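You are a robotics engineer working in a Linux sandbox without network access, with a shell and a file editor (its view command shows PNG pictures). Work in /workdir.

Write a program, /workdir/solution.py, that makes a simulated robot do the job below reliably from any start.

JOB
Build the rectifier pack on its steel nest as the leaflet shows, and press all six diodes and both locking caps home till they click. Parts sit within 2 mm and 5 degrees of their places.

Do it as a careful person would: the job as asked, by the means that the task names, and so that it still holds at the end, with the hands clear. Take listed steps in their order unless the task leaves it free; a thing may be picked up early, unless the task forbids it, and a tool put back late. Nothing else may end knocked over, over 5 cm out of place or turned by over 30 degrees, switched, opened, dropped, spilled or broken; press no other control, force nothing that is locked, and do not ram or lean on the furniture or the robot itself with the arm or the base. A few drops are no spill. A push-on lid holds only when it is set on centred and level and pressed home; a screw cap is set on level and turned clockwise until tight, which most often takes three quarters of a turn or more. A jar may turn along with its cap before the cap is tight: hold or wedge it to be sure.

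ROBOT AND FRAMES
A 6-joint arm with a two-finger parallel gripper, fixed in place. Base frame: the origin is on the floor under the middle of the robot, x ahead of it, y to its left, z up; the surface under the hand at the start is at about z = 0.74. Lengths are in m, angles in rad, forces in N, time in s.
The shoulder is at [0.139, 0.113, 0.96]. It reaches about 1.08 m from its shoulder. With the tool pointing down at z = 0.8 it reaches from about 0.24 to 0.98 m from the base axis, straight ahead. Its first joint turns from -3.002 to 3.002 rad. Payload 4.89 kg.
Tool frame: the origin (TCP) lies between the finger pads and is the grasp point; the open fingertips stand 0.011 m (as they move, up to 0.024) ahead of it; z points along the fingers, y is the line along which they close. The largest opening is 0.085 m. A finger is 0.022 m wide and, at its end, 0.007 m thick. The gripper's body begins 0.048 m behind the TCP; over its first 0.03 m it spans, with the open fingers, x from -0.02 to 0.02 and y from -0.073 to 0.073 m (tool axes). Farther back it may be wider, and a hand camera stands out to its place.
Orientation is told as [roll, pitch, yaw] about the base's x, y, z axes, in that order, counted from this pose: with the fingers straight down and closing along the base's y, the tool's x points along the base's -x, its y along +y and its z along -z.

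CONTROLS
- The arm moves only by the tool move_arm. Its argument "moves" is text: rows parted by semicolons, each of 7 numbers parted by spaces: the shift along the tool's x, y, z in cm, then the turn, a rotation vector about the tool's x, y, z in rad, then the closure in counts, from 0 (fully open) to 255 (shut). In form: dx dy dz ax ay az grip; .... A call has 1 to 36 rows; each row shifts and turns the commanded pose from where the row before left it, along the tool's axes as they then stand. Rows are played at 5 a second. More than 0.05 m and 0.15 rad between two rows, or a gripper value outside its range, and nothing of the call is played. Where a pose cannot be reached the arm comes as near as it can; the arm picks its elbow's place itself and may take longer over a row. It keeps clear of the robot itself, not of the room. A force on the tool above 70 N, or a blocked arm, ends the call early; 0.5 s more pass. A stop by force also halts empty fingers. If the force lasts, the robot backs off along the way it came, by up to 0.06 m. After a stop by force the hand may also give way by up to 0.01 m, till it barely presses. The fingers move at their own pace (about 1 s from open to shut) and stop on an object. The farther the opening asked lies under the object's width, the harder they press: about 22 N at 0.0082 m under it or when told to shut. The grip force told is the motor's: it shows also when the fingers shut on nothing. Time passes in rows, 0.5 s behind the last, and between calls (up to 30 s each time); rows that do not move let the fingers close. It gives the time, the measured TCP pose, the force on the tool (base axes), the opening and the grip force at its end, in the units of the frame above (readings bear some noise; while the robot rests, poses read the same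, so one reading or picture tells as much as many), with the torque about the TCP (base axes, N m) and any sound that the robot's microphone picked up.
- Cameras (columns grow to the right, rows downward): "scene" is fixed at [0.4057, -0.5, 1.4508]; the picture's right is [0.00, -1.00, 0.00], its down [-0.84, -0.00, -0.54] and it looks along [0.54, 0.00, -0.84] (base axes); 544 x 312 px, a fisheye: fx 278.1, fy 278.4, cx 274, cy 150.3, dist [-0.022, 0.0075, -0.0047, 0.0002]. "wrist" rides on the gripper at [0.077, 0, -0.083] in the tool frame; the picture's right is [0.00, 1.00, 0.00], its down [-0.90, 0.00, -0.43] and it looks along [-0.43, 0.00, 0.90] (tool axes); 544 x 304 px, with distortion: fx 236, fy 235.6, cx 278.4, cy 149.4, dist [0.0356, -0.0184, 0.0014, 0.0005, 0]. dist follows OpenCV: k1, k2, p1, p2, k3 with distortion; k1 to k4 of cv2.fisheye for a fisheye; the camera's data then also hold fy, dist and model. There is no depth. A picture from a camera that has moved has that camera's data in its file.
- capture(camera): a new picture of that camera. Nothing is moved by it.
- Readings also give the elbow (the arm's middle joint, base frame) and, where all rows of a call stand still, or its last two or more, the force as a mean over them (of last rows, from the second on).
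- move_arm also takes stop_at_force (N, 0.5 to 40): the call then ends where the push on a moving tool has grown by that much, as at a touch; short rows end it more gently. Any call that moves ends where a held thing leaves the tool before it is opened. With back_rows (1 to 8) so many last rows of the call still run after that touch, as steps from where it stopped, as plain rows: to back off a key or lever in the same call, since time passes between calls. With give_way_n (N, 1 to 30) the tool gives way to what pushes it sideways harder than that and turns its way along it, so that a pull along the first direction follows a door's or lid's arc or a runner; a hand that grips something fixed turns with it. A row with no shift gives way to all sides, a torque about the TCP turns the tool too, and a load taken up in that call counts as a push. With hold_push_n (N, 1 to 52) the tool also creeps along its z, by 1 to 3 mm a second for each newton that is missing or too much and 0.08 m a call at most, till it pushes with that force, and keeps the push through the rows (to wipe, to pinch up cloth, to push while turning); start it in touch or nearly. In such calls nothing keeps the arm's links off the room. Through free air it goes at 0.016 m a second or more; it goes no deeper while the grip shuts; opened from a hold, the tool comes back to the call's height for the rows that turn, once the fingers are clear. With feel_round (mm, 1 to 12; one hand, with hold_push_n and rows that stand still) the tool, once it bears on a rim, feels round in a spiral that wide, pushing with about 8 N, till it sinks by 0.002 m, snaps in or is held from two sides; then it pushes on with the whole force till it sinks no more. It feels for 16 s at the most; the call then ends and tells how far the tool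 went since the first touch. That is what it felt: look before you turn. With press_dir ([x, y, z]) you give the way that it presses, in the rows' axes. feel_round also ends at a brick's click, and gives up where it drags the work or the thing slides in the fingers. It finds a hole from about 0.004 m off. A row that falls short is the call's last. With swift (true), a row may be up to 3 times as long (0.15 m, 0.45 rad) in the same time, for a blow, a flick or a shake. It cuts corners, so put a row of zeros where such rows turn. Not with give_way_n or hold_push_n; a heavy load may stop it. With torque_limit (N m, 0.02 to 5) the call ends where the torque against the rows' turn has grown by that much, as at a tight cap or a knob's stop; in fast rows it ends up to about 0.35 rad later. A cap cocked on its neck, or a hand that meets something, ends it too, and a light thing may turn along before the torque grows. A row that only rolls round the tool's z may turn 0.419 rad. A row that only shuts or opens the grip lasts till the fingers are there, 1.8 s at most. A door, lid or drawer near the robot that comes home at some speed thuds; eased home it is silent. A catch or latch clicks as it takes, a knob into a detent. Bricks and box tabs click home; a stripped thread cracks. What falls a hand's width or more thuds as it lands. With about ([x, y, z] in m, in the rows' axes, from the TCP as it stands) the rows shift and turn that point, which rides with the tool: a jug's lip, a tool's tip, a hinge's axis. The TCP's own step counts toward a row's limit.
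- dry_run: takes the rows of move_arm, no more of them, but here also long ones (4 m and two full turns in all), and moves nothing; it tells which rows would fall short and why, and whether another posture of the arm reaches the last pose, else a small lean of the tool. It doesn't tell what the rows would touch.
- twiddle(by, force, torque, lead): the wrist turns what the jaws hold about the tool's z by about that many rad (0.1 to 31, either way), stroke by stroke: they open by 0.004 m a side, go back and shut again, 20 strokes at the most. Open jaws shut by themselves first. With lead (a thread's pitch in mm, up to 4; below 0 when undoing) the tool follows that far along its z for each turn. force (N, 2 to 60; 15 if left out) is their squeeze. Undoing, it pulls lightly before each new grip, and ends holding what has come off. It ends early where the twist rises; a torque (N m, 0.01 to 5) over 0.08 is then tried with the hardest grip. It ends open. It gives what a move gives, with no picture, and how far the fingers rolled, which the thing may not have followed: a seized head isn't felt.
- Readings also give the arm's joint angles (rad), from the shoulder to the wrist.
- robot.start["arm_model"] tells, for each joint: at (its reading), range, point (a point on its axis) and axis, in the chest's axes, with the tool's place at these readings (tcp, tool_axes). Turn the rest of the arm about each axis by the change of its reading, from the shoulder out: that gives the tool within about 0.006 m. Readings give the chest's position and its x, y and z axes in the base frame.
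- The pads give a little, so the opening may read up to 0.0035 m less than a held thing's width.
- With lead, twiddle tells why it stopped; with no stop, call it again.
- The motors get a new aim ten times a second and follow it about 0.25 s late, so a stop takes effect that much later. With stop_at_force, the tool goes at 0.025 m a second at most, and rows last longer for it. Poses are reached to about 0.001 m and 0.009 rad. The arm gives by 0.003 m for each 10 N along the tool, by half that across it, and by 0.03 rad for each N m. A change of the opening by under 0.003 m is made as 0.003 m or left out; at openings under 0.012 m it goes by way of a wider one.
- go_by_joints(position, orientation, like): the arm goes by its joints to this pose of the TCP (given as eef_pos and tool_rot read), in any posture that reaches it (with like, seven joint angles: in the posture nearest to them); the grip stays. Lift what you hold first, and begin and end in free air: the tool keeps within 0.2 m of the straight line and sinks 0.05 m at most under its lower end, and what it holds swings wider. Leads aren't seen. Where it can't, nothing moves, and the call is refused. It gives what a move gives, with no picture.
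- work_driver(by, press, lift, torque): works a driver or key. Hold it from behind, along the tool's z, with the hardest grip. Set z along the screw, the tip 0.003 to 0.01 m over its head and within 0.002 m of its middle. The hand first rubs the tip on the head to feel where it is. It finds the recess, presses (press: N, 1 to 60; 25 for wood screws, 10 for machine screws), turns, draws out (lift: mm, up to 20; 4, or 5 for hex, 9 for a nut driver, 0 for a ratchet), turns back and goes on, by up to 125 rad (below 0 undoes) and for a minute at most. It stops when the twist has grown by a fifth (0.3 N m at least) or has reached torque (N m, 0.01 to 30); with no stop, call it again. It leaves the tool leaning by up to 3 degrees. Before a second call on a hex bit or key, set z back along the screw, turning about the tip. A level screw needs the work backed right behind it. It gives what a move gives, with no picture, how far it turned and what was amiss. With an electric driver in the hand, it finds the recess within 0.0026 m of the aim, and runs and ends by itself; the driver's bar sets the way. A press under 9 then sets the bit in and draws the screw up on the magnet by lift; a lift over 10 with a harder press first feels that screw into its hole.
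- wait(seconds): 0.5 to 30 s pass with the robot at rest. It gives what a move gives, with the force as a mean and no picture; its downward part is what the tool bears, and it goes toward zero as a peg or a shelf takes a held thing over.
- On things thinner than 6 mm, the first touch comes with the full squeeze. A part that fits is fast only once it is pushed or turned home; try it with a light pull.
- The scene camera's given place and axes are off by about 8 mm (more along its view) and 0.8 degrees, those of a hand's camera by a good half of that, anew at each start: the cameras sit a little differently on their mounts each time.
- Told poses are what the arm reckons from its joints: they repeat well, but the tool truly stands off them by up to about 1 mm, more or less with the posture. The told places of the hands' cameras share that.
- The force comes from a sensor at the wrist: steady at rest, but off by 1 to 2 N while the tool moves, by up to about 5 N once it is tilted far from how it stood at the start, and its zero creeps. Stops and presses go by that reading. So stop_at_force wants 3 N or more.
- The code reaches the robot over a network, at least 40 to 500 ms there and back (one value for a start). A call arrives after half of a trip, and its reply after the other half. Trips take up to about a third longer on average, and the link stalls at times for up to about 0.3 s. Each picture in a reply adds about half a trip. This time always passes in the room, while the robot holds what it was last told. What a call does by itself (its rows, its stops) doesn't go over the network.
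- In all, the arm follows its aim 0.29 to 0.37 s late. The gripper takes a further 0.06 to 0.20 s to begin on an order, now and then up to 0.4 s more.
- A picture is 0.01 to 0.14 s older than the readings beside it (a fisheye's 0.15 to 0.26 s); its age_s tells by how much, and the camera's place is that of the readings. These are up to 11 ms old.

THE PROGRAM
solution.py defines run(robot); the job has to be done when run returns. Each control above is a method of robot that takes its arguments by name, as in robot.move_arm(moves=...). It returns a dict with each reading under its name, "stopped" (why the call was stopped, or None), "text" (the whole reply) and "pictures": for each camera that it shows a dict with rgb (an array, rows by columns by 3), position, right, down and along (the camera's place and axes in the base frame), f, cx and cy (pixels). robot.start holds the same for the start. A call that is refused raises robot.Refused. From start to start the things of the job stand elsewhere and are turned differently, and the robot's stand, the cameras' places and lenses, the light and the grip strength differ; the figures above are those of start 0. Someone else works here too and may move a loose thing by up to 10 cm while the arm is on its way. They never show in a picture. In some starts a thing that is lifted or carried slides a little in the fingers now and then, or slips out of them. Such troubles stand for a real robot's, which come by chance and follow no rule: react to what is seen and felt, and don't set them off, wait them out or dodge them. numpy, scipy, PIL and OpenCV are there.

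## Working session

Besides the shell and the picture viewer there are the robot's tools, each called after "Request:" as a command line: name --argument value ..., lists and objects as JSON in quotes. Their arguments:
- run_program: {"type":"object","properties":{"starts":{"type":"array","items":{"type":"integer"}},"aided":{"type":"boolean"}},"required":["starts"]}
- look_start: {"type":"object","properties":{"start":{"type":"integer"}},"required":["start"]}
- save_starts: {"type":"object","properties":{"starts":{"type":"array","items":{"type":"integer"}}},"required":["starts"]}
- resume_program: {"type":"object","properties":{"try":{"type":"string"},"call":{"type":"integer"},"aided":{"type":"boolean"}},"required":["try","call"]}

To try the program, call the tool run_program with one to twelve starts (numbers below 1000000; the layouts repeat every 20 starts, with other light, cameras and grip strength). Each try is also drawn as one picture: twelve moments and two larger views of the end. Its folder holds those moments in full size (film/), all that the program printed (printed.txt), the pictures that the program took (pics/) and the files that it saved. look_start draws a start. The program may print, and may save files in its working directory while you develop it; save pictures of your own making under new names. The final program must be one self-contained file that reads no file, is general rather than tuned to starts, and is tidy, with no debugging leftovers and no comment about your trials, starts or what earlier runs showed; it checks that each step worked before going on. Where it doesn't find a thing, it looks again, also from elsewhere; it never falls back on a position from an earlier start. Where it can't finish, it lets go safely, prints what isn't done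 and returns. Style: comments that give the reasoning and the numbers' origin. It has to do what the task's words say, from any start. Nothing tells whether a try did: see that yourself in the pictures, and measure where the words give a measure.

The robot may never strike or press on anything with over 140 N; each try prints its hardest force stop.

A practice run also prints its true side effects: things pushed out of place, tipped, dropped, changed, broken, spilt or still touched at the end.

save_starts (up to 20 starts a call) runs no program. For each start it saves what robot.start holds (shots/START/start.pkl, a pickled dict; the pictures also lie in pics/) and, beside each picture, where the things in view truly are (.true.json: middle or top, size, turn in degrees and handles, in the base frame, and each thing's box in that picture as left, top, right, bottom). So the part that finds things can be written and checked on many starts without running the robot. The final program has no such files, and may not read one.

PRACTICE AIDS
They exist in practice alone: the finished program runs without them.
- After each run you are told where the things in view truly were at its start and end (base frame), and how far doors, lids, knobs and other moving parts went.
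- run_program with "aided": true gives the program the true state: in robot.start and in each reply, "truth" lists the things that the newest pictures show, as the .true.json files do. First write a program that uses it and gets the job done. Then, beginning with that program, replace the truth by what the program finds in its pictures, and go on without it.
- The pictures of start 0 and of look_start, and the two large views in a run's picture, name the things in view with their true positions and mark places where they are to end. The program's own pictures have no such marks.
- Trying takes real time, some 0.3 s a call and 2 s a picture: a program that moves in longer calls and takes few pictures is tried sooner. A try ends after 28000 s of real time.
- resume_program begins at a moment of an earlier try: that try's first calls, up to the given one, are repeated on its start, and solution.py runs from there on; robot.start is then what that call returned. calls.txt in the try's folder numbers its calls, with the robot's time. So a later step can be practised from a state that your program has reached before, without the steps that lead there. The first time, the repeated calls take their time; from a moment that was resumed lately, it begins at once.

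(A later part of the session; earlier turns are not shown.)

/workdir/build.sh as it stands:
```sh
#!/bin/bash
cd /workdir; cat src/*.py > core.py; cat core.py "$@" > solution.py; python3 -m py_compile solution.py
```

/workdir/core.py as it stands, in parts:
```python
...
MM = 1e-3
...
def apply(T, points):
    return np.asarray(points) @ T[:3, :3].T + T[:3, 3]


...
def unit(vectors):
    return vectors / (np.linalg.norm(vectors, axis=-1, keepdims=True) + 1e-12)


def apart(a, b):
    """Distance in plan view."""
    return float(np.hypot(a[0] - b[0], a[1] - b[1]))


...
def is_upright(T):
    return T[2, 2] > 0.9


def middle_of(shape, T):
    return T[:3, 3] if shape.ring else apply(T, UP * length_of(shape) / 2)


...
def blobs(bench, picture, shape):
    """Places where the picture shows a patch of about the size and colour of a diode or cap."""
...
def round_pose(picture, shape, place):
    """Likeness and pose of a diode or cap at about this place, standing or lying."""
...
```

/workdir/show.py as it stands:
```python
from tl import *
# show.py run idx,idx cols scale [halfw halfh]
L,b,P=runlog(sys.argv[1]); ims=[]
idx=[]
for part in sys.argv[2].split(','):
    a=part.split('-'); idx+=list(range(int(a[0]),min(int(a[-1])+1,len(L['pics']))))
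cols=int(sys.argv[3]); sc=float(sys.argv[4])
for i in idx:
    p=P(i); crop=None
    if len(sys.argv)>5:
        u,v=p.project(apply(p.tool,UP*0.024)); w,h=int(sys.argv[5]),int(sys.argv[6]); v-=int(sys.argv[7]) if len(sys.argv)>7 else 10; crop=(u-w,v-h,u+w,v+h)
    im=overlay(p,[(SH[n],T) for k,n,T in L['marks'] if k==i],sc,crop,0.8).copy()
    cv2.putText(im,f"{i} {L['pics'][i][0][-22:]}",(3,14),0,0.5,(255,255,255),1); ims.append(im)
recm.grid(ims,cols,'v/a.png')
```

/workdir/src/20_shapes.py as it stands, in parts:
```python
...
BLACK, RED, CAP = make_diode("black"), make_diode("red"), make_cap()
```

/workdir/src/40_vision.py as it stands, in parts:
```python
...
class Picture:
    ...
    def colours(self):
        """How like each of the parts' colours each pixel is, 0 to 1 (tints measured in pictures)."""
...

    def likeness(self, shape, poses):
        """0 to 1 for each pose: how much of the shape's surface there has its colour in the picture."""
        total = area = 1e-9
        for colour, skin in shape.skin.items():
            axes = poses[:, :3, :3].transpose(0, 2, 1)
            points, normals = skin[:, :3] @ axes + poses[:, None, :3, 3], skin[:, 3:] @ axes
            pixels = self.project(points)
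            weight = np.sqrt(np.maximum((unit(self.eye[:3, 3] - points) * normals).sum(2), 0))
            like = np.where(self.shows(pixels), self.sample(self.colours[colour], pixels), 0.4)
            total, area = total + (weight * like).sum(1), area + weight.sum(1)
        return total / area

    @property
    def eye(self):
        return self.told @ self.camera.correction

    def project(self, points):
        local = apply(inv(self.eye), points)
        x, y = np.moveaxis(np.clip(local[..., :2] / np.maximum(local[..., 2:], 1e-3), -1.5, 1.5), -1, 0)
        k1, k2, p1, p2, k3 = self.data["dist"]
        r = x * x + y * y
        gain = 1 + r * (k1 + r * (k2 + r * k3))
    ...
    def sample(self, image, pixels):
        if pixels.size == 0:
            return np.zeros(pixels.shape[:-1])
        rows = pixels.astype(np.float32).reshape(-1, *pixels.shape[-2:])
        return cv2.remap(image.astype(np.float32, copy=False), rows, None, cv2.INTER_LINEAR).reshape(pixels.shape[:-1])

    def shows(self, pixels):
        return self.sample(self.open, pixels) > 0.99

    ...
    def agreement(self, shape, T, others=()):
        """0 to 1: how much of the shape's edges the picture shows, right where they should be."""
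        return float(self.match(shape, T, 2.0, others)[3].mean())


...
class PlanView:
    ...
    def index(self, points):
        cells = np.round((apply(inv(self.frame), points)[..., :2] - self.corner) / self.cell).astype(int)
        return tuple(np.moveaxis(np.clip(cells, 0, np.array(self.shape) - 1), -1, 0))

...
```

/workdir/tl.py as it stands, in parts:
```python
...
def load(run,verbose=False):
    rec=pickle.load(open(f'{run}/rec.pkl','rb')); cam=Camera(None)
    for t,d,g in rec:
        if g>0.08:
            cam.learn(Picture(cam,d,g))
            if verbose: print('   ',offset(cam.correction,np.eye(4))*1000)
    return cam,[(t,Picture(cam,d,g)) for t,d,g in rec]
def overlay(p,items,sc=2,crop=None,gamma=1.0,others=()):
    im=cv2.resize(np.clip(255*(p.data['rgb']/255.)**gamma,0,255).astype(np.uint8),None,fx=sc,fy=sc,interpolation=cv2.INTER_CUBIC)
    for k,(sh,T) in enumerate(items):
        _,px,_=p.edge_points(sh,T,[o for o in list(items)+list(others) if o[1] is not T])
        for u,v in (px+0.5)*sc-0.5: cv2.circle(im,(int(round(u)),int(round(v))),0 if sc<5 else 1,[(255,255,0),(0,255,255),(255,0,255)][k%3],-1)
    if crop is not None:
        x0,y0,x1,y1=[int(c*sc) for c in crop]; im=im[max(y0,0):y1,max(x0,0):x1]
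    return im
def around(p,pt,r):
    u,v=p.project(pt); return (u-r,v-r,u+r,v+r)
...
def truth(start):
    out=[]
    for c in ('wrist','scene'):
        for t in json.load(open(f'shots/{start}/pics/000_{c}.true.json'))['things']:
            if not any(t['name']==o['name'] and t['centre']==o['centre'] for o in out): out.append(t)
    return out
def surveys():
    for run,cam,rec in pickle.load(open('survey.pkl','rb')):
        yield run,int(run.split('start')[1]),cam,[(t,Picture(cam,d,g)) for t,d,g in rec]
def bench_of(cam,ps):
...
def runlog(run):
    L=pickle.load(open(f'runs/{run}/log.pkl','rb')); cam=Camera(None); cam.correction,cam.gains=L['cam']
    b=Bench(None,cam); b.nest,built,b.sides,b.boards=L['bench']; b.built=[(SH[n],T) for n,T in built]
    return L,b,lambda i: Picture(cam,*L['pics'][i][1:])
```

```bash
cd /workdir; grep -v "^\[.*\] move .*\(travel\|open_to\|let_go\) " runs/011_start8/log.txt | cut -c1-150 | sed -n 40,260p
```

```text
   found lead frame 0.94 [ 33.6 168.1   0. ] yaw 18.6 z [0. 0. 1.]
   found small heat sink 0.68 [-111.8  -38.9    0. ] yaw 85.2 z [0. 0. 1.]
   found black diode 0.69 [-132.9   31.5    6.3] yaw 179.9 z [-1.  0.  0.]
   found black diode 0.71 [  92.5 -317.7    6.3] yaw 137.1 z [-0.73  0.68  0.  ]
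   found black diode 0.77 [ 115.8 -141.4    6.3] yaw -133.1 z [-0.68 -0.73  0.  ]
   found black diode 0.70 [ 151.  -291.1    6.3] yaw -142.5 z [-0.79 -0.61  0.  ]
   found black diode 0.70 [153.   52.2   6.3] yaw 143.0 z [-0.8  0.6  0. ]
   found red diode 0.72 [-135.4   29.6    6.3] yaw 138.9 z [-0.75  0.66  0.  ]
   found red diode 0.95 [   9.1 -255.6    6.3] yaw 179.3 z [-1.    0.01  0.  ]
   found red diode 0.87 [  79.3 -105.     6.3] yaw -146.2 z [-0.83 -0.56  0.  ]
   found red diode 0.80 [124.5 -42.2   6.3] yaw -33.7 z [ 0.83 -0.56  0.  ]
   found locking cap 0.85 [-112.3 -120.8    0. ] yaw -0.1 z [0. 0. 1.]
   grip [-97.8 148.5  23.7] yaw 95.6 z [ 0.  0. -1.] open 51.3 cost 0.00
[19] pic 6 pick/approach
   found large heat sink 0.83 [-141.8  144.1    0. ] yaw -8.5 z [0. 0. 1.]
   grip [-97.5 137.5  23.7] yaw 81.5 z [ 0.  0. -1.] open 51.3 cost 0.00
[20] move pick  tips [-97.9 137.9  33.3] gap 52.1 F [-0.5  0.4  0.3]  
[21] move pick/feel {'stop_at_force': 5} tips [-97.6 137.6   3.1] gap 52.1 F [-0.3  0.1  0.8]  
[23] move pick  tips [-98.  137.6  61.9] gap 40.1 F [-0.2  0.1 -1.1]  
[25] pic 7 put
   held large heat sink moved [-0.    0.14 -0.48] [0.  0.2 0.1] agree 0.79 like 0.00
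   refit steel nest [-0.5  0.2  0. ] yaw -0.0 z [0. 0. 1.] agree 0.56
[26] move put  tips [44.5  0.8 30.6] gap 40.1 F [-0.1 -0.2  0. ]  
[27] move put/feel {'stop_at_force': 8} tips [44.1  0.5 17.1] gap 40.1 F [-0.6  0.4  2.9]  
left 0.3878474848324487 [0.15 0.06 0.39 3.54 0.59 1.85]
[32] pic 8 look_at_pack
   refit large heat sink [-0.2  0.5 16. ] yaw 0.0 z [0. 0. 1.] agree 0.73
   grip [ 107.  -150.9   25.6] yaw -133.1 z [ 0.  0. -1.] open 23.6 cost 0.00
[35] pic 9 pick/approach
   found black diode 0.60 [-25.7 -14.2  22.3] yaw -54.8 z [ 0.58 -0.82  0.  ]
   found black diode 0.90 [ 117.  -142.1    6.3] yaw -139.3 z [-0.76 -0.65  0.  ]
   grip [ 107.1 -150.6   25.6] yaw -139.3 z [ 0.  0. -1.] open 23.6 cost 0.00
[36] move pick  tips [ 106.8 -150.1   31. ] gap 23.3 F [-0.4  0.   0.4]  
[37] move pick/feel {'stop_at_force': 5} tips [ 106.9 -150.2    1.3] gap 23.3 F [-0.3  0.1  0.4]  
[39] move pick  tips [ 106.8 -150.6   62.1] gap 12.5 F [-0.1  0.1 -0.9]  
[41] pic 10 stand_up
   held black diode moved [-0.22 -0.07  0.05] [-0.  -3.8 -0. ] agree 0.50 like 0.54
[43] move stand_up/set_down/feel {'stop_at_force': 3} tips [-30.3 139.   11.3] gap 12.5 F [ 0.  -0.4  0. ]  
   grip [-29.9 149.8  34.1] yaw -90.1 z [ 0.  0. -1.] open 22.1 cost 0.00
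[48] pic 11 pick/approach
   found black diode 0.81 [-29.7 151.1   0. ] yaw -0.1 z [0. 0. 1.]
   grip [-29.7 151.1  34.1] yaw -90.1 z [ 0.  0. -1.] open 22.1 cost 0.00
[49] move pick  tips [-29.7 150.9  39.8] gap 21.6 F [-0.4  0.   0.6]  
[50] move pick/feel {'stop_at_force': 5} tips [-29.6 150.9  10.5] gap 21.6 F [-0.5  0.1  0.3]  
TROUBLE the fingers missed the black diode
   grip [-29.7 151.1  34.1] yaw -90.1 z [ 0.  0. -1.] open 22.1 cost 0.00
[56] pic 12 pick/approach
   found black diode 0.82 [-29.1 151.2   0. ] yaw -0.1 z [0. 0. 1.]
   grip [-29.1 151.2  34.1] yaw -90.1 z [ 0.  0. -1.] open 22.1 cost 0.00
[57] move pick  tips [-28.7 150.6  40.6] gap 22.1 F [-0.4 -0.2  0.1]  
[58] move pick/feel {'stop_at_force': 5} tips [-28.5 150.8  10.5] gap 22.1 F [-0.2  0.1  0.5]  
TROUBLE the fingers missed the black diode
   grip [-29.1 151.2  34.1] yaw -90.1 z [ 0.  0. -1.] open 22.1 cost 0.00
[64] pic 13 pick/approach
   found black diode 0.58 [45.5 53.3 22.3] yaw 132.9 z [-0.68  0.73  0.  ]
   found black diode 0.81 [-28.5 151.7   0. ] yaw -0.1 z [0. 0. 1.]
   grip [-28.5 151.7  34.1] yaw -90.1 z [ 0.  0. -1.] open 22.1 cost 0.00
[65] move pick  tips [-28.8 151.8  39.9] gap 22.1 F [-0.4  0.2  0.6]  
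[66] move pick/feel {'stop_at_force': 5} tips [-28.6 152.1  10.5] gap 22.1 F [0.  0.2 0.1]  
TROUBLE the fingers missed the black diode
   grip [-28.5 151.7  34.1] yaw -90.1 z [ 0.  0. -1.] open 22.1 cost 0.00
[72] pic 14 pick/approach
   found black diode 0.60 [41.6 51.7 22.3] yaw 108.1 z [-0.31  0.95  0.  ]
   found black diode 0.79 [-27.8 151.6   0. ] yaw -0.1 z [0. 0. 1.]
   grip [-27.8 151.6  34.1] yaw -90.1 z [ 0.  0. -1.] open 22.1 cost 0.00
[73] move pick  tips [-27.9 151.2  40. ] gap 22.1 F [-0.3  0.3  0.2]  
[74] move pick/feel {'stop_at_force': 5} tips [-27.3 151.1   9.8] gap 22.1 F [0.  0.1 0.4]  
[76] pic 15 pick
   held black diode moved [0.29 0.04 0.  ] [-0.  0.  0.] agree 0.51 like 0.53
[77] move pick  tips [-27.9 151.3  61.8] gap 11.5 F [-0.2  0.  -0.3]  
[79] pic 16 put
   held black diode moved [-0.01 -0.29  0.  ] [-0.  0.  0.] agree 0.53 like 0.71
   refit large heat sink [-0.2  0.5 16. ] yaw 0.1 z [0. 0. 1.] agree 0.77
[80] move put  tips [51.8  0.7 33.1] gap 11.5 F [-0.5  0.   0.6]  
[81] move put/feel {'stop_at_force': 8} tips [52.   0.5 30. ] gap 11.5 F [-1.9 -0.1  6.4]  
left 1.699800690397435 [ 0.39 -0.5   1.7   5.   -1.99  0.55]
[86] pic 17 look_at_pack
   refit black diode [52.9  0.4 18.5] yaw 0.1 z [0. 0. 1.] agree 0.71
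[88] move press/feel {'stop_at_force': 4} tips [51.8  0.4 33. ] gap 1.2 F [0.1 0.7 0.9] stopped in row 15: TOUCH 
press 1.5575785737603765 [0.1 0.7 0.9]
[89] move press/feel {'stop_at_force': 26} tips [52.1  0.4 31.6] gap 1.2 F [-1.   0.4  3.3] stopped in row 20: TOUCH ['heard: snap']
press 0.15757857376041962 [-1.   0.4  3.3]
[90] move press  tips [51.9  0.2 61.2] gap 4.1 F [-0.3  0.5 -0.9]  
   grip [37.5 64.1 41.6] yaw 108.1 z [ 0.  0. -1.] open 23.6 cost 0.00
[93] pic 18 pick/approach
   found black diode 0.86 [-135.9   27.     6.3] yaw 93.2 z [-0.06  1.    0.  ]
   found black diode 0.61 [24.4 24.8 28.3] yaw 161.0 z [-0.95  0.33  0.  ]
   found black diode 0.61 [83.1 28.2  6.3] yaw 70.8 z [0.33 0.94 0.  ]
   grip [12.1 29.1 47.6] yaw 161.0 z [ 0.  0. -1.] open 17.6 cost 0.00
[96] pic 19 pick/approach
   grip [-136.7   40.    25.6] yaw 93.2 z [ 0.  0. -1.] open 23.6 cost 0.00
[99] pic 20 pick/approach
   found black diode 0.86 [-136.2   27.5    6.3] yaw 93.0 z [-0.05  1.    0.  ]
   found black diode 0.77 [48.2  2.6 22. ] yaw -0.1 z [0. 0. 1.]
   grip [-136.9   40.5   25.6] yaw 93.0 z [ 0.  0. -1.] open 23.6 cost 0.00
[100] move pick  tips [-136.6   40.2   31.3] gap 24.0 F [0.1 0.2 0.8]  
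[101] move pick/feel {'stop_at_force': 5} tips [-136.2   40.2    1.7] gap 24.0 F [-0.1  0.1  0.4]  
[103] move pick  tips [-136.7   40.2   62.1] gap 12.5 F [-0.2  0.2 -0.4]  
[105] pic 21 stand_up
   held black diode moved [-0.81 -0.13  0.03] [ 0. -4.  0.] agree 0.52 like 0.69
[107] move stand_up/set_down/feel {'stop_at_force': 3} tips [-138.1   59.6   11.8] gap 12.5 F [ 0.7  0.  -1.8]  
   grip [-140.5   70.    34.1] yaw -75.1 z [ 0.  0. -1.] open 22.1 cost 0.00
[112] pic 22 pick/approach
   found black diode 0.80 [-140.7   71.2    0. ] yaw -0.1 z [0. 0. 1.]
   found black diode 0.59 [-211.   241.6    6.3] yaw 13.2 z [0.97 0.23 0.  ]
   grip [-140.7   71.2   34.1] yaw -75.1 z [ 0.  0. -1.] open 22.1 cost 0.00
[113] move pick  tips [-141.    71.3   39.8] gap 21.6 F [ 0.1 -0.1  1.1]  
[114] move pick/feel {'stop_at_force': 5} tips [-140.7   71.3   10.1] gap 21.6 F [0.1 0.3 0.7]  
[116] pic 23 pick
   held black diode moved [-0.09  0.1   0.  ] [-0. -0. -0.] agree 0.54 like 0.57
[117] move pick  tips [-140.7   71.3   61.9] gap 11.3 F [ 0.2  0.5 -0.2]  
[119] pic 24 put
   held black diode moved [-0.02 -0.06  0.  ] [-0. -0. -0.] agree 0.58 like 0.76
   refit large heat sink [-0.   0.2 16. ] yaw 0.0 z [0. 0. 1.] agree 0.68
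[120] move put  tips [ 30.  -42.6  33.9] gap 11.3 F [0.  0.1 0.5]  
[121] move put/feel {'stop_at_force': 8} tips [ 29.9 -42.4  30.4] gap 11.3 F [-1.4  0.9  7.5]  
left 2.0389606182245057 [-0.04  0.11  2.04 -2.99 -5.01  2.54]
[126] pic 25 look_at_pack
   refit black diode [ 30.  -43.1  18.5] yaw 0.0 z [0. 0. 1.] agree 0.67
[128] move press/feel {'stop_at_force': 4} tips [ 29.9 -43.1  32.6] gap 1.7 F [0.4 0.  1.2] stopped in row 15: TOUCH 
press 1.1976143626927227 [0.4 0.  1.2]
[129] move press/feel {'stop_at_force': 26} tips [ 30.  -43.4  31.4] gap 1.7 F [-0.1  0.5  3.5] stopped in row 20: TOUCH ['heard: snap']
press -0.002385637307256161 [-0.1  0.5  3.5]
[130] move press  tips [ 30.  -42.   61.2] gap 4.1 F [0.3 0.3 0.1]  
   grip [-213.9  240.9   25.6] yaw -166.8 z [ 0.  0. -1.] open 23.6 cost 20.00
[133] pic 26 pick/approach
   found black diode 0.71 [-283.4   64.3    6.3] yaw 8.0 z [0.99 0.14 0.  ]
   found black diode 0.61 [-166.   225.8    6.3] yaw -85.9 z [ 0.07 -1.    0.  ]
   found black diode 0.66 [-175.7  294.4    6.3] yaw -125.1 z [-0.57 -0.82  0.  ]
   grip [-165.1  212.9   25.6] yaw -85.9 z [ 0.  0. -1.] open 23.6 cost 0.00
[135] pic 27 pick/approach
   grip [-270.5   66.1   25.6] yaw 8.0 z [ 0.  0. -1.] open 23.6 cost 0.00
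[138] pic 28 pick/approach
   grip [-183.2  283.7   25.6] yaw -125.1 z [ 0.  0. -1.] open 23.6 cost 0.00
[140] pic 29 pick/approach
   found black diode 0.63 [-181.2  342.     6.3] yaw -162.0 z [-0.95 -0.31  0.  ]
   grip [-178.4  342.9   25.6] yaw -162.0 z [ 0.  0. -1.] open 23.6 cost 20.00
[142] pic 30 pick/approach
   found black diode 0.64 [-144.3  397.9    6.3] yaw -130.6 z [-0.65 -0.76  0.  ]
   grip [-152.8  388.    25.6] yaw -130.6 z [ 0.  0. -1.] open 23.6 cost 0.00
[144] pic 31 pick/approach
   found black diode 0.64 [-153.4  453.6    6.3] yaw -89.8 z [ 0. -1.  0.]
   grip [-153.3  440.6   25.6] yaw -89.8 z [ 0.  0. -1.] open 23.6 cost 0.00
[146] pic 32 pick/approach
   grip [48.2  2.6 56.1] yaw -90.1 z [ 0.  0. -1.] open 22.1 cost 0.00
[149] pic 33 pick/approach
   found black diode 0.58 [64.4  4.9 22.3] yaw -170.9 z [-0.99 -0.16  0.  ]
   found black diode 0.66 [ 9.6 37.1 28.3] yaw -46.0 z [ 0.69 -0.72  0.  ]
   found black diode 0.60 [-3.5 67.7 28.3] yaw -126.4 z [-0.59 -0.8   0.  ]
   grip [51.6  2.9 41.6] yaw -170.9 z [ 0.  0. -1.] open 23.6 cost 0.00
[152] pic 34 pick/approach
   found black diode 0.67 [81.1 34.4 22.3] yaw 121.2 z [-0.52  0.86  0.  ]
   found black diode 0.64 [106.9 -30.3   6.3] yaw 145.5 z [-0.82  0.57  0.  ]
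   grip [74.4 45.5 41.6] yaw 121.2 z [ 0.  0. -1.] open 20.6 cost 0.00
[155] pic 35 pick/approach
   found black diode 0.64 [72.4  5.5 28.3] yaw 160.6 z [-0.94  0.33  0.  ]
   found black diode 0.62 [134.6  24.6   6.3] yaw 166.8 z [-0.97  0.23  0.  ]
   found black diode 0.60 [ 61.9 -41.6  28.3] yaw 72.0 z [0.31 0.95 0.  ]
TROUBLE the black diode doesn't stay in its place
   grip [75.2  4.5 47.6] yaw 160.6 z [ 0.  0. -1.] open 17.6 cost 20.00
[160] pic 36 pick/approach
   found black diode 0.64 [109.4 -46.6   6.3] yaw 118.8 z [-0.48  0.88  0.  ]
   found black diode 0.63 [134.6  22.7   6.3] yaw -162.9 z [-0.96 -0.29  0.  ]
   grip [103.1 -35.2  25.6] yaw 118.8 z [ 0.  0. -1.] open 17.6 cost 0.00
[162] pic 37 pick/approach
   found black diode 0.63 [105.1 -90.9   6.3] yaw 160.9 z [-0.95  0.33  0.  ]
   found black diode 0.62 [161.1 -59.3   6.3] yaw 167.6 z [-0.98  0.22  0.  ]
   grip [ 92.8 -86.7  25.6] yaw 160.9 z [ 0.  0. -1.] open 17.6 cost 0.00
[164] pic 38 pick/approach
   found black diode 0.71 [13.5 -3.3 22.3] yaw -9.4 z [ 0.99 -0.16  0.  ]
   found black diode 0.55 [67.9 81.8 22.3] yaw -73.6 z [ 0.28 -0.96  0.  ]
   found black diode 0.60 [63.8  5.5 22.3] yaw -167.6 z [-0.98 -0.22  0.  ]
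   found black diode 0.61 [ 127.3 -136.4    6.3] yaw 123.7 z [-0.56  0.83  0.  ]
   found black diode 0.79 [  93.6 -316.8    6.3] yaw 144.7 z [-0.82  0.58  0.  ]
   grip [ 120.1 -125.6   25.6] yaw 123.7 z [ 0.  0. -1.] open 23.6 cost 0.00
[167] pic 39 pick/approach
   found black diode 0.62 [ 114.1 -188.8    6.3] yaw 88.6 z [0.02 1.   0.  ]
   grip [ 114.4 -175.8   25.6] yaw 88.6 z [ 0.  0. -1.] open 23.6 cost 0.00
[169] pic 40 pick/approach
   found black diode 0.58 [  88.3 -217.2    6.3] yaw 171.0 z [-0.99  0.16  0.  ]
   found black diode 0.63 [ 156.9 -225.1    6.3] yaw 129.8 z [-0.64  0.77  0.  ]
   grip [  75.4 -215.2   25.6] yaw 171.0 z [ 0.  0. -1.] open 23.6 cost 0.00
[171] pic 41 pick/approach
   found black diode 0.58 [ 13.6 -59.2  22.3] yaw -86.2 z [ 0.07 -1.    0.  ]
   found black diode 0.82 [  92.7 -317.6    6.3] yaw 138.9 z [-0.75  0.66  0.  ]
   found black diode 0.58 [ 122.7 -194.     6.3] yaw 81.2 z [0.15 0.99 0.  ]
   grip [ 124.6 -181.2   25.6] yaw 81.2 z [ 0.  0. -1.] open 23.6 cost 0.00
[173] pic 42 pick/approach
   found black diode 0.61 [ 148.7 -233.7    6.3] yaw 33.9 z [0.83 0.56 0.  ]
   found black diode 0.65 [  94.3 -313.9    6.3] yaw -163.7 z [-0.96 -0.28  0.  ]
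   grip None
TROUBLE the hand has no room at the black diode
   grip None
[177] pic 43 pick/approach
   found black diode 0.84 [  93.  -317.5    6.3] yaw 141.1 z [-0.78  0.63  0.  ]
   grip [  82.9 -309.3   25.6] yaw 141.1 z [ 0.  0. -1.] open 23.6 cost 0.00
[180] pic 44 pick/approach
   found black diode 0.89 [  93.  -317.5    6.3] yaw 140.3 z [-0.77  0.64  0.  ]
   found black diode 0.62 [  99.9 -354.6    6.3] yaw -128.6 z [-0.62 -0.78  0.  ]
   grip [  83.  -309.2   25.6] yaw 140.3 z [ 0.  0. -1.] open 23.6 cost 0.00
[181] move pick  tips [  82.8 -309.3   31.5] gap 23.3 F [-0.4  0.3  0.6]  
[182] move pick/feel {'stop_at_force': 5} tips [  83.1 -309.2    1.7] gap 23.3 F [-0.2  0.2  0.9]  
TROUBLE the fingers missed the black diode
   grip [  83.  -309.2   25.6] yaw 140.3 z [ 0.  0. -1.] open 23.6 cost 0.00
[188] pic 45 pick/approach
   found black diode 1.01 [  65.9 -270.2    6.3] yaw 99.2 z [-0.16  0.99  0.  ]
   found black diode 0.61 [  96.5 -353.4    6.3] yaw -117.6 z [-0.46 -0.89  0.  ]
   grip None
TROUBLE the hand has no room at the black diode
   grip [  63.9 -257.3   25.6] yaw 99.2 z [ 0.  0. -1.] open 23.6 cost 0.00
[193] pic 46 pick/approach
   found black diode 0.89 [  66.5 -270.2    6.3] yaw 100.7 z [-0.19  0.98  0.  ]
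   found black diode 0.60 [ 100.1 -297.3    6.3] yaw 23.2 z [0.92 0.39 0.  ]
   grip [  64.1 -257.4   25.6] yaw 100.7 z [ 0.  0. -1.] open 23.6 cost 0.00
[194] move pick  tips [  63.5 -257.5   31.7] gap 24.0 F [-0.3  0.2  0.7]  
[195] move pick/feel {'stop_at_force': 5} tips [  63.8 -257.7    2.3] gap 24.0 F [-0.1 -0.6  1. ]  
[197] move pick  tips [  63.9 -257.4   62.3] gap 12.5 F [-0.2  0.2 -0.2]  
[199] pic 47 stand_up
   held black diode moved [-1.16 -0.17  0.06] [ 0.  -4.5 -0. ] agree 0.55 like 0.70
[201] move stand_up/set_down/feel {'stop_at_force': 3} tips [-97.6  60.2  12.3] gap 12.5 F [ 0.5 -0.2 -1.4]  
   grip [-99.8  70.2  34.1] yaw -75.1 z [ 0.  0. -1.] open 22.1 cost 0.00
```

```bash
cd /workdir; grep -A7 "^\[50\]\|^\[58\]\|^\[66\]\|^\[182\]" runs/011_start8/log.txt | cut -c1-150; grep -v "^\[.*\] move .*\(travel\|open_to\|let_go\) " runs/011_start8/log.txt | grep -v "found" | cut -c1-150 | sed -n '/^\[201\]/,$p' | head -90
```

```text
[50] move pick/feel {'stop_at_force': 5} tips [-29.6 150.9  10.5] gap 21.6 F [-0.5  0.1  0.3]  
[51] move pick/open_to  tips [-28.7 150.7  14. ] gap 1.2 F [-1.2 -0.5  7.4]  
TROUBLE the fingers missed the black diode
[52] move free/let_go/open_to  tips [-28.8 150.9  13.9] gap 7.9 F [-0.6  0.2 -0.1]  
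[53] move free/let_go  tips [-30.  150.7  62.1] gap 7.9 F [-0.2  0.1 -0.5]  
   grip [-29.7 151.1  34.1] yaw -90.1 z [ 0.  0. -1.] open 22.1 cost 0.00
[54] move pick/approach/travel  tips [-29.9 150.7  62.1] gap 7.9 F [ 0.  -0.1 -0.5]  
[55] move pick/approach/open_to  tips [-30.  150.6  62.4] gap 22.1 F [-0.1  0.1 -0.4]  
--
[58] move pick/feel {'stop_at_force': 5} tips [-28.5 150.8  10.5] gap 22.1 F [-0.2  0.1  0.5]  
[59] move pick/open_to  tips [-28.3 151.1  14.3] gap 1.2 F [-1.7  0.6  7.9]  
TROUBLE the fingers missed the black diode
[60] move free/let_go/open_to  tips [-28.3 151.2  14.1] gap 7.9 F [-0.4  0.3  0. ]  
[61] move free/let_go  tips [-28.8 151.1  62.4] gap 7.9 F [-0.3  0.  -0.6]  
   grip [-29.1 151.2  34.1] yaw -90.1 z [ 0.  0. -1.] open 22.1 cost 0.00
[62] move pick/approach/travel  tips [-28.8 151.1  62.3] gap 7.9 F [-0.3  0.  -0.5]  
[63] move pick/approach/open_to  tips [-28.8 151.1  62.5] gap 22.1 F [-0.3  0.  -0.7]  
--
[66] move pick/feel {'stop_at_force': 5} tips [-28.6 152.1  10.5] gap 22.1 F [0.  0.2 0.1]  
[67] move pick/open_to  tips [-27.7 152.2  14.2] gap 1.2 F [-0.5  0.3  8.1]  
TROUBLE the fingers missed the black diode
[68] move free/let_go/open_to  tips [-27.7 152.2  14. ] gap 7.9 F [-0.1  0.1  0. ]  
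[69] move free/let_go  tips [-28.9 151.8  62.7] gap 7.9 F [-0.6 -0.1 -0.6]  
   grip [-28.5 151.7  34.1] yaw -90.1 z [ 0.  0. -1.] open 22.1 cost 0.00
[70] move pick/approach/travel  tips [-28.8 151.8  62.6] gap 7.9 F [-0.6  0.  -0.5]  
[71] move pick/approach/open_to  tips [-27.9 152.   62.8] gap 22.1 F [-0.4  0.1 -0.1]  
--
[182] move pick/feel {'stop_at_force': 5} tips [  83.1 -309.2    1.7] gap 23.3 F [-0.2  0.2  0.9]  
[183] move pick/open_to  tips [  83.1 -309.1    1.7] gap 0.0 F [-0.3  0.3  0.7]  
TROUBLE the fingers missed the black diode
[184] move free/let_go/open_to  tips [  83.1 -309.1    1.5] gap 6.0 F [-0.2  0.3  0.9]  
[185] move free/let_go  tips [  83.3 -308.7   61.9] gap 6.0 F [-0.8  0.1 -0.2]  
   grip [  83.  -309.2   25.6] yaw 140.3 z [ 0.  0. -1.] open 23.6 cost 0.00
[186] move pick/approach/travel  tips [  83.2 -308.8   61.8] gap 6.0 F [-0.5  0.1 -0.1]  
[187] move pick/approach/open_to  tips [  83.2 -308.8   62.1] gap 24.0 F [-0.5  0.2  0. ]  
[201] move stand_up/set_down/feel {'stop_at_force': 3} tips [-97.6  60.2  12.3] gap 12.5 F [ 0.5 -0.2 -1.4]  
   grip [-99.8  70.2  34.1] yaw -75.1 z [ 0.  0. -1.] open 22.1 cost 0.00
[206] pic 48 pick/approach
   grip [-100.3   70.9   34.1] yaw -75.1 z [ 0.  0. -1.] open 22.1 cost 0.00
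[207] move pick  tips [-100.6   70.9   40.3] gap 22.1 F [-0.1  0.2  0.8]  
[208] move pick/feel {'stop_at_force': 5} tips [-100.7   71.3    9.8] gap 22.1 F [-0.5  0.   1.1]  
[210] pic 49 pick
   held black diode moved [-0.36  0.21  0.  ] [ 0. -0.  0.] agree 0.50 like 0.62
[211] move pick  tips [-101.    70.8   62.3] gap 11.3 F [-0.5  0.1 -0.5]  
[213] pic 50 put
   held black diode moved [-0.07 -0.31  0.  ] [0. 0. 0.] agree 0.54 like 0.76
   refit large heat sink [ 0.2 -0.4 16. ] yaw 0.1 z [0. 0. 1.] agree 0.70
[214] move put  tips [30.4 41.8 34. ] gap 11.3 F [-0.3  0.   0.5]  
[215] move put/feel {'stop_at_force': 8} tips [30.4 41.7 30.4] gap 11.3 F [-1.9 -0.3  7.4]  
left 2.098840854909634 [ 0.35 -0.59  2.1  -2.   -0.    1.55]
[220] pic 51 look_at_pack
   refit black diode [30.3 43.2 18.5] yaw 0.1 z [0. 0. 1.] agree 0.63
[222] move press/feel {'stop_at_force': 4} tips [30.4 42.6 32.7] gap 1.7 F [0.  0.4 1.3] stopped in row 15: TOUCH 
press 1.2763991452173773 [0.  0.4 1.3]
[223] move press/feel {'stop_at_force': 26} tips [30.7 42.7 31.5] gap 1.7 F [-0.7  0.8  3.8] stopped in row 19: TOUCH ['heard: snap']
press 0.07639914521739843 [-0.7  0.8  3.8]
[224] move press  tips [29.8 42.2 61.2] gap 4.1 F [-0.2  0.5 -0.2]  
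   grip [ 54.8 194.4  25.5] yaw 141.1 z [ 0.  0. -1.] open 29.3 cost 0.57
[227] pic 52 pick/approach
   grip [ 55.1 193.9  25.5] yaw 141.2 z [ 0.  0. -1.] open 29.3 cost 0.57
[228] move pick  tips [ 55.5 193.5  31.7] gap 29.3 F [0.4 0.3 0.9]  
[229] move pick/feel {'stop_at_force': 5} tips [ 55.5 193.3   1.1] gap 29.3 F [-0.2  0.4  0.7]  
[231] move pick  tips [ 55.  193.8  62.1] gap 18.5 F [-0.3  0.2 -0.1]  
[233] pic 53 put
   held lead frame moved [-0.57 -0.18 -0.32] [ 0.   0.1 -0.4] agree 0.79 like 0.00
   refit large heat sink [-0.   0.1 16. ] yaw 0.1 z [0. 0. 1.] agree 0.51
[234] move put  tips [29.3 17.8 46.8] gap 18.5 F [-0.1  0.5  0.4]  
[235] move put/feel {'stop_at_force': 8} tips [29.2 17.8 23.7] gap 18.5 F [-0.4 -0.1  3.2]  
left 0.3990053665121618 [ 0.56 -0.1   0.4   1.19 -0.95 -2.4 ]
[240] pic 54 look_at_pack
   refit lead frame [ 0.  -0.3 22. ] yaw 0.1 z [0. 0. 1.] agree 0.77
   grip [-115.7  -10.    25. ] yaw -172.3 z [ 0.  0. -1.] open 38.5 cost 0.22
[243] pic 55 pick/approach
   grip [-115.6  -10.    25. ] yaw -172.3 z [ 0.  0. -1.] open 38.5 cost 0.22
[244] move pick  tips [-115.5  -10.2   32.5] gap 38.4 F [0.2 0.4 1. ]  
[245] move pick/feel {'stop_at_force': 5} tips [-115.5  -10.1    2.6] gap 38.4 F [0.1 0.2 0.9]  
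[247] move pick  tips [-115.4  -10.1   62.7] gap 27.1 F [-0.2  0.4 -0.7]  
[249] pic 56 put
   held small heat sink moved [ 0.11 -0.23 -0.44] [0.2 0.1 0.3] agree 0.82 like 0.00
   refit large heat sink [ 0.   0.4 16. ] yaw -0.2 z [0. 0. 1.] agree 0.44
[250] move put  tips [29.   7.1 47.4] gap 27.1 F [-0.2 -0.1  0.5]  
[251] move put/feel {'stop_at_force': 8} tips [29.1  7.  31.7] gap 27.1 F [-0.3  0.4  3.2]  
left 0.45634639789815523 [0.39 0.38 0.46 0.66 2.37 2.34]
[256] pic 57 look_at_pack
   refit small heat sink [-0.1  0.5 30. ] yaw -0.6 z [0. 0. 1.] agree 0.71
   grip [  -3.9 -255.4   25.6] yaw 179.3 z [ 0.  0. -1.] open 23.6 cost 0.00
[259] pic 58 pick/approach
   grip [  -4.  -255.3   25.6] yaw -178.0 z [ 0.  0. -1.] open 23.6 cost 0.00
[260] move pick  tips [  -4.2 -255.4   31.3] gap 23.3 F [-0.4  0.2  0.6]  
[261] move pick/feel {'stop_at_force': 5} tips [  -4.1 -255.8    2. ] gap 23.3 F [-0.2  0.2  0.7]  
[263] move pick  tips [  -4.2 -255.6   62.3] gap 12.5 F [ 0.2  0.1 -0.3]  
[265] pic 59 stand_up
   held red diode moved [-0.43 -0.13  0.16] [ 0.   2.1 -0. ] agree 0.61 like 0.69
[267] move stand_up/set_down/feel {'stop_at_force': 3} tips [-97.6 -30.1  12.5] gap 12.5 F [ 0.9 -0.5  0.5]  
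   grip [-99.8 -20.2  34.1] yaw -75.1 z [ 0.  0. -1.] open 22.1 cost 0.00
[272] pic 60 pick/approach
   grip [-99.9 -18.6  34.1] yaw -75.1 z [ 0.  0. -1.] open 22.1 cost 0.00
[273] move pick  tips [-99.9 -18.4  39.9] gap 21.6 F [ 0.  -0.1  0.4]  
[274] move pick/feel {'stop_at_force': 5} tips [-100.   -18.6   10. ] gap 21.6 F [-0.2 -0.3  0.4]  
[276] pic 61 pick
   held red diode moved [0.07 0.1  0.  ] [ 0.  0. -0.] agree 0.53 like 0.73
[277] move pick  tips [-99.6 -18.8  62.1] gap 11.3 F [-0.3  0.2 -0.7]  
[279] pic 62 put
   held red diode moved [-0.31 -0.24  0.  ] [ 0.  0. -0.] agree 0.58 like 0.83
   refit small heat sink [ 0.1  0.5 30. ] yaw -0.7 z [0. 0. 1.] agree 0.80
[280] move put  tips [29.   0.2 48.1] gap 11.3 F [-0.4 -0.2  0.4]  
[281] move put/feel {'stop_at_force': 8} tips [29.1  0.5 43.7] gap 11.3 F [-0.9  0.4  4.5]  
left 1.4289975934194121 [0.21 0.17 1.43 0.   0.   5.55]
[286] pic 63 look_at_pack
   refit red diode [28.9  0.3 32.5] yaw -0.7 z [0. 0. 1.] agree 0.54
[288] move press/feel {'stop_at_force': 4} tips [29.1  0.2 46.7] gap 1.7 F [ 0.3 -0.1  0.9] stopped in row 15: TOUCH 
press 1.281159815407773 [ 0.3 -0.1  0.9]
[289] move press/feel {'stop_at_force': 26} tips [29.5  0.  45.4] gap 1.7 F [-0.7 -0.1  3.3] stopped in row 19: TOUCH ['heard: snap']
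press -0.01884018459219483 [-0.7 -0.1  3.3]
[290] move press  tips [29.3  0.2 61.2] gap 4.1 F [-0.8  0.1 -0.6]  
   grip [  69.  -111.5   25.6] yaw -144.0 z [ 0.  0. -1.] open 23.6 cost 0.00
[293] pic 64 pick/approach
   grip [  68.8 -112.6   25.6] yaw -145.1 z [ 0.  0. -1.] open 23.6 cost 0.00
[294] move pick  tips [  68.5 -112.    31.1] gap 23.3 F [-0.3 -0.4  0.5]  
[295] move pick/feel {'stop_at_force': 5} tips [  68.6 -112.8    0.8] gap 23.3 F [-0.5 -0.4  1. ]  
[297] move pick  tips [  68.7 -112.5   61.2] gap 12.7 F [-0.1  0.1 -0.5]  
[299] pic 65 stand_up
   held red diode moved [-0.13 -0.06  0.13] [0.  3.2 0. ] agree 0.57 like 0.70
[301] move stand_up/set_down/feel {'stop_at_force': 3} tips [-107.4   38.7   11.9] gap 12.5 F [ 0.9 -0.3 -1.4] stopped in row 11: TOUCH 
   grip [-109.8   49.7   34.1] yaw -75.1 z [ 0.  0. -1.] open 22.1 cost 0.00
```

```bash
cd /workdir; grep -v "^\[.*\] move .*\(travel\|let_go\) " runs/011_start8/log.txt | cut -c1-150 | sed -n '/^\[301\]/,$p' | head -70
```

```text
[301] move stand_up/set_down/feel {'stop_at_force': 3} tips [-107.4   38.7   11.9] gap 12.5 F [ 0.9 -0.3 -1.4] stopped in row 11: TOUCH 
[302] move stand_up/set_down/let_go/open_to  tips [-107.5   39.2   12.1] gap 25.9 F [ 0.6 -0.4 -2.3]  
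   grip [-109.8   49.7   34.1] yaw -75.1 z [ 0.  0. -1.] open 22.1 cost 0.00
[305] move pick/approach/open_to  tips [-109.8   50.1   61.7] gap 22.1 F [-0.5  0.3  0.1]  
[306] pic 66 pick/approach
   found red diode 0.98 [-110.2   51.1    0. ] yaw -0.1 z [0. 0. 1.]
   grip [-110.2   51.1   34.1] yaw -75.1 z [ 0.  0. -1.] open 22.1 cost 0.00
[307] move pick  tips [-110.2   51.1   40. ] gap 22.1 F [-0.1 -0.3  0.9]  
[308] move pick/feel {'stop_at_force': 5} tips [-110.6   51.3   10.2] gap 22.1 F [-0.3 -0.3  0.5]  
[309] move pick/open_to  tips [-110.6   51.3   10. ] gap 11.5 F [-0.2 -0.2  0.8]  
[310] pic 67 pick
   held red diode moved [ 0.19 -0.2   0.  ] [ 0.  0. -0.] agree 0.46 like 0.76
[311] move pick  tips [-110.8   51.5   61.8] gap 11.5 F [-0.2  0.3 -0.2]  
[313] pic 68 put
   held red diode moved [-0.05 -0.17  0.  ] [0. 0. 0.] agree 0.61 like 0.83
   refit small heat sink [ 0.4  0.8 30. ] yaw -0.5 z [0. 0. 1.] agree 0.72
[314] move put  tips [ 17.2 -23.   47.9] gap 11.5 F [0.  0.2 0.6]  
[315] move put/feel {'stop_at_force': 8} tips [ 17.4 -23.3  43.6] gap 11.5 F [-0.6  0.6  4. ]  
left 1.1003375860003661 [-0.06 -0.45  1.1  -4.   -2.   -3.45]
[316] move put/let_go/open_to  tips [ 17.5 -22.9  43.6] gap 16.1 F [-0.8  0.   4.9]  
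[318] move look_at_pack/open_to  tips [ 17.1 -22.9  62. ] gap 5.5 F [-0.2  0.4 -0.3]  
[320] pic 69 look_at_pack
   refit red diode [ 17.1 -23.6  32.5] yaw -0.5 z [0. 0. 1.] agree 0.61
[322] move press/feel {'stop_at_force': 4} tips [ 17.3 -23.   46.7] gap 5.5 F [-0.1  0.1  1.3] stopped in row 15: TOUCH 
press 1.391187485056511 [-0.1  0.1  1.3]
[323] move press/feel {'stop_at_force': 26} tips [ 17.8 -23.3  45.4] gap 1.2 F [ 0.  -0.3  3.4] stopped in row 21: TOUCH ['heard: snap']
press -0.008812514943445926 [ 0.  -0.3  3.4]
[324] move press  tips [ 16.9 -23.6  60.9] gap 1.2 F [-0.4 -0.3 -0.9]  
   grip [122.1 -41.2  25.6] yaw 152.7 z [ 0.  0. -1.] open 23.6 cost 20.00
[326] move pick/approach/open_to  tips [122.  -40.8  61.5] gap 24.0 F [-0.8 -0.1  0. ]  
[327] pic 70 pick/approach
   grip [-145.2   38.1   25.6] yaw 138.9 z [ 0.  0. -1.] open 23.6 cost 0.00
[329] pic 71 pick/approach
[330] move pick/approach/seek/open_to  tips [-145.2   37.6   61. ] gap 6.0 F [ 0.2 -0.3  0.7]  
[332] pic 72 pick/approach/seek
[334] pic 73 pick/approach/seek
[336] pic 74 pick/approach/seek
[338] pic 75 pick/approach/seek
[340] pic 76 pick/approach/seek
[342] pic 77 pick/approach/seek
[344] pic 78 pick/approach/seek
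[346] pic 79 pick/approach/seek
[348] pic 80 pick/approach/seek
[350] pic 81 pick/approach/seek
TROUBLE no loose red diode is to be seen
[351] move free/let_go/open_to  tips [-11.9 350.3 170.6] gap 6.0 F [-0.6 -0.7 -0.6]  
[353] move pick/approach/seek/open_to  tips [-11.9 350.3 170.6] gap 6.0 F [-0.6 -0.5 -0.4]  
[355] pic 82 pick/approach/seek
[357] pic 83 pick/approach/seek
[359] pic 84 pick/approach/seek
[361] pic 85 pick/approach/seek
[363] pic 86 pick/approach/seek
[365] pic 87 pick/approach/seek
[367] pic 88 pick/approach/seek
[369] pic 89 pick/approach/seek
[371] pic 90 pick/approach/seek
[373] pic 91 pick/approach/seek
TROUBLE no loose red diode is to be seen
[374] move free/let_go/open_to  tips [ -8.9 350.8 171.3] gap 6.0 F [-0.3 -0.5 -0.5]  
[376] move pick/approach/seek/open_to  tips [ -8.9 350.8 171.3] gap 6.0 F [-0.3 -0.8 -0.4]  
[378] pic 92 pick/approach/seek
[380] pic 93 pick/approach/seek
[382] pic 94 pick/approach/seek
[384] pic 95 pick/approach/seek
[386] pic 96 pick/approach/seek
[388] pic 97 pick/approach/seek
[390] pic 98 pick/approach/seek
[392] pic 99 pick/approach/seek
[394] pic 100 pick/approach/seek
[396] pic 101 pick/approach/seek
```

```bash
cd /workdir; python3 show.py 011_start8 56,57,62,63,68,69,70,71,72 3 1.0; grep -A12 "^\[324\]" runs/011_start8/log.txt | cut -c1-150
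```

```text
[324] move press  tips [ 16.9 -23.6  60.9] gap 1.2 F [-0.4 -0.3 -0.9]  
   grip [122.1 -41.2  25.6] yaw 152.7 z [ 0.  0. -1.] open 23.6 cost 20.00
[325] move pick/approach/travel  tips [121.5 -40.9  61.8] gap 1.2 F [-0.6 -0.3 -0.6]  
[326] move pick/approach/open_to  tips [122.  -40.8  61.5] gap 24.0 F [-0.8 -0.1  0. ]  
[327] pic 70 pick/approach
   grip [-145.2   38.1   25.6] yaw 138.9 z [ 0.  0. -1.] open 23.6 cost 0.00
[328] move pick/approach/travel  tips [-145.3   37.7   61.3] gap 24.0 F [ 0.2 -0.4  0.6]  
[329] pic 71 pick/approach
[330] move pick/approach/seek/open_to  tips [-145.2   37.6   61. ] gap 6.0 F [ 0.2 -0.3  0.7]  
[331] move pick/approach/seek/travel  tips [ -8.3  -0.7 171.4] gap 6.0 F [-0.7  0.2 -0.9]  
[332] pic 72 pick/approach/seek
[333] move pick/approach/seek/travel  tips [-107.8 -200.2  171.3] gap 6.0 F [-0.1  0.2 -0.4]  
[334] pic 73 pick/approach/seek
```

View /workdir/v/a.png

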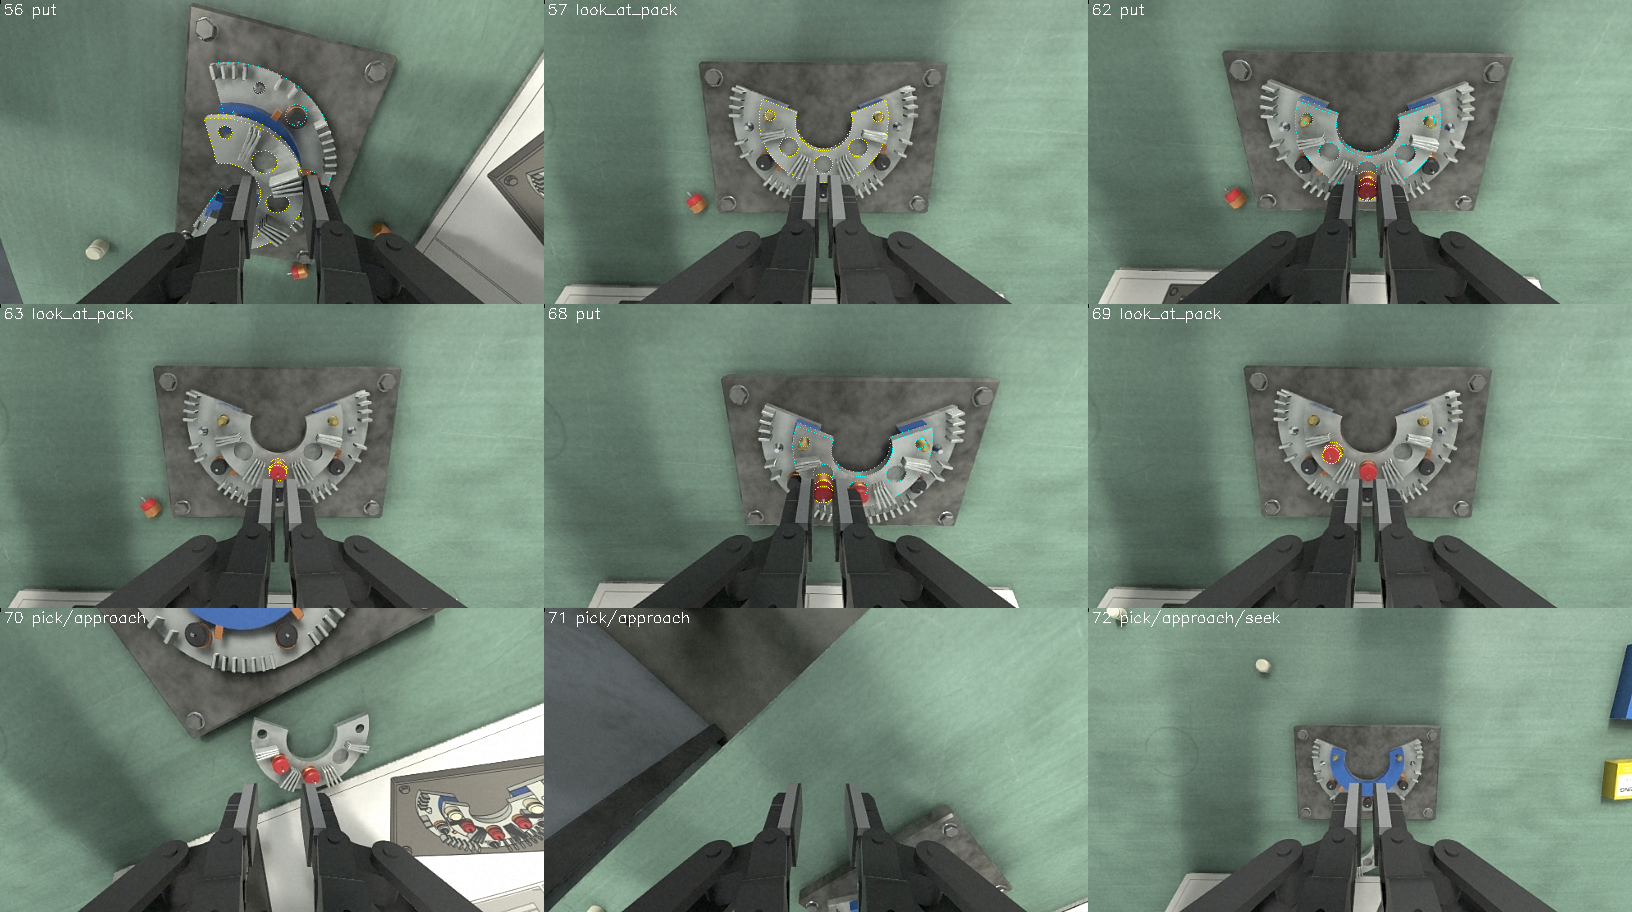

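```bash
cd /workdir; python3 - <<'E'
s=open('src/40_vision.py').read()
a=s.index("    def likeness(self, shape, poses):"); b=s.index("    @property\n    def eye(self):")
s=s[:a]+'''    def likenesses(self, shape, poses):
        """For each of the shape's colours and each pose, 0 to 1: how much of that surface has its colour."""
        shares = []
        for colour, skin in shape.skin.items():
            axes = poses[:, :3, :3].transpose(0, 2, 1)
            points, normals = skin[:, :3] @ axes + poses[:, None, :3, 3], skin[:, 3:] @ axes
            pixels = self.project(points)
            weight = np.sqrt(np.maximum((unit(self.eye[:3, 3] - points) * normals).sum(2), 0))
            like = np.where(self.shows(pixels), self.sample(self.colours[colour], pixels), 0.2)
            shares.append((weight * like).sum(1) / (weight.sum(1) + 1e-9))
        return np.array(shares)

    def likeness(self, shape, poses):
        return np.prod(self.likenesses(shape, poses), 0) ** (1 / len(shape.skin))

'''+s[b:]
open('src/40_vision.py','w').write(s)
E
./build.sh dev/log.py; cat > t3.py <<'E'
from tl import *
# candidates with features on run 011 and the surveys
rows=[]
def cands(b,p,things,tag):
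    for sh in (BLACK,RED,CAP):
        for place in blobs(b,p,sh):
            s,T=round_pose(p,sh,place); m=middle_of(sh,T)
            d=[(apart(m,c),n) for n,c in things]; dist,n=min(d)
            lab='T' if dist<0.012 and n==sh.name else 'R' if dist<0.012 else 'F'
            rows.append(dict(tag=tag,sh=sh.name,lab=lab,dist=dist,like=p.likenesses(sh,T[None])[:,0],agree=p.agreement(sh,T),up=is_upright(T),rng=np.linalg.norm(p.eye[:3,3]-m),
              vis=p.shows(p.project(apply(T,np.vstack(list(sh.skin.values()))[:,:3]))).mean(),im=overlay(p,[(sh,T)],3,around(p,m,18),0.8),z=(m[2]-b.z)))
L,b,P=runlog('011_start8'); built=b.built
tr=[(t['name'],np.array(t['centre'])) for t in truth(8)]
extra=[('black diode',apply(b.nest,np.array([x,y,0])*MM)) for x,y in((-29,151),(-140.7,71),(66,-265),(-100,71),(52,0),(30,-43),(30,43))]+[('red diode',apply(b.nest,np.array([x,y,0])*MM)) for x,y in((-100,-18),(-110,51),(29,0),(17,-23))]
for i in range(70):
    b.built=built[:1 if i<8 else 2 if i<54 else 6 if i<57 else 7]
    cands(b,P(i),tr+extra,f'8/{i}')
for run,st,cam,ps in surveys():
    b=bench_of(cam,ps); tr=[(t['name'],np.array(t['centre'])) for t in truth(st)]
    for k,(t,p) in enumerate(ps):
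        if t in('scan','cal'): cands(b,p,tr,f's{st}/{k}')
pickle.dump(rows,open('cands.pkl','wb'))
E
time python3 t3.py; cat > t4.py <<'E'
import pickle,numpy as np,cv2
rows=pickle.load(open('cands.pkl','rb'))
im=np.full((1000,1500,3),255,np.uint8)
for k,n in enumerate(('black diode','red diode','locking cap')):
  for j in (0,1):
    cv2.rectangle(im,(k*500,j*500),(k*500+490,j*500+490),(0,0,0))
    for r in rows:
        if r['sh']!=n: continue
        g=np.prod(r['like'])**(1/len(r['like']))
        x,y=(g,r['agree']) if j==0 else (r['like'][0],r['like'][-1]) if k<2 else (g,r['rng']*2)
        cv2.circle(im,(int(k*500+x*490),int(j*500+490-y*490)),4 if r['rng']<0.23 else 2,{'T':(0,160,0),'R':(255,0,0),'F':(0,0,255)}[r['lab']],1 if r['up'] else -1)
cv2.imwrite('v/a.png',im)
E
python3 t4.py
```

```text
Still running in the background as job /tmp/bash_jobs.1000/f4409f4bf507 (pid 2931).
```

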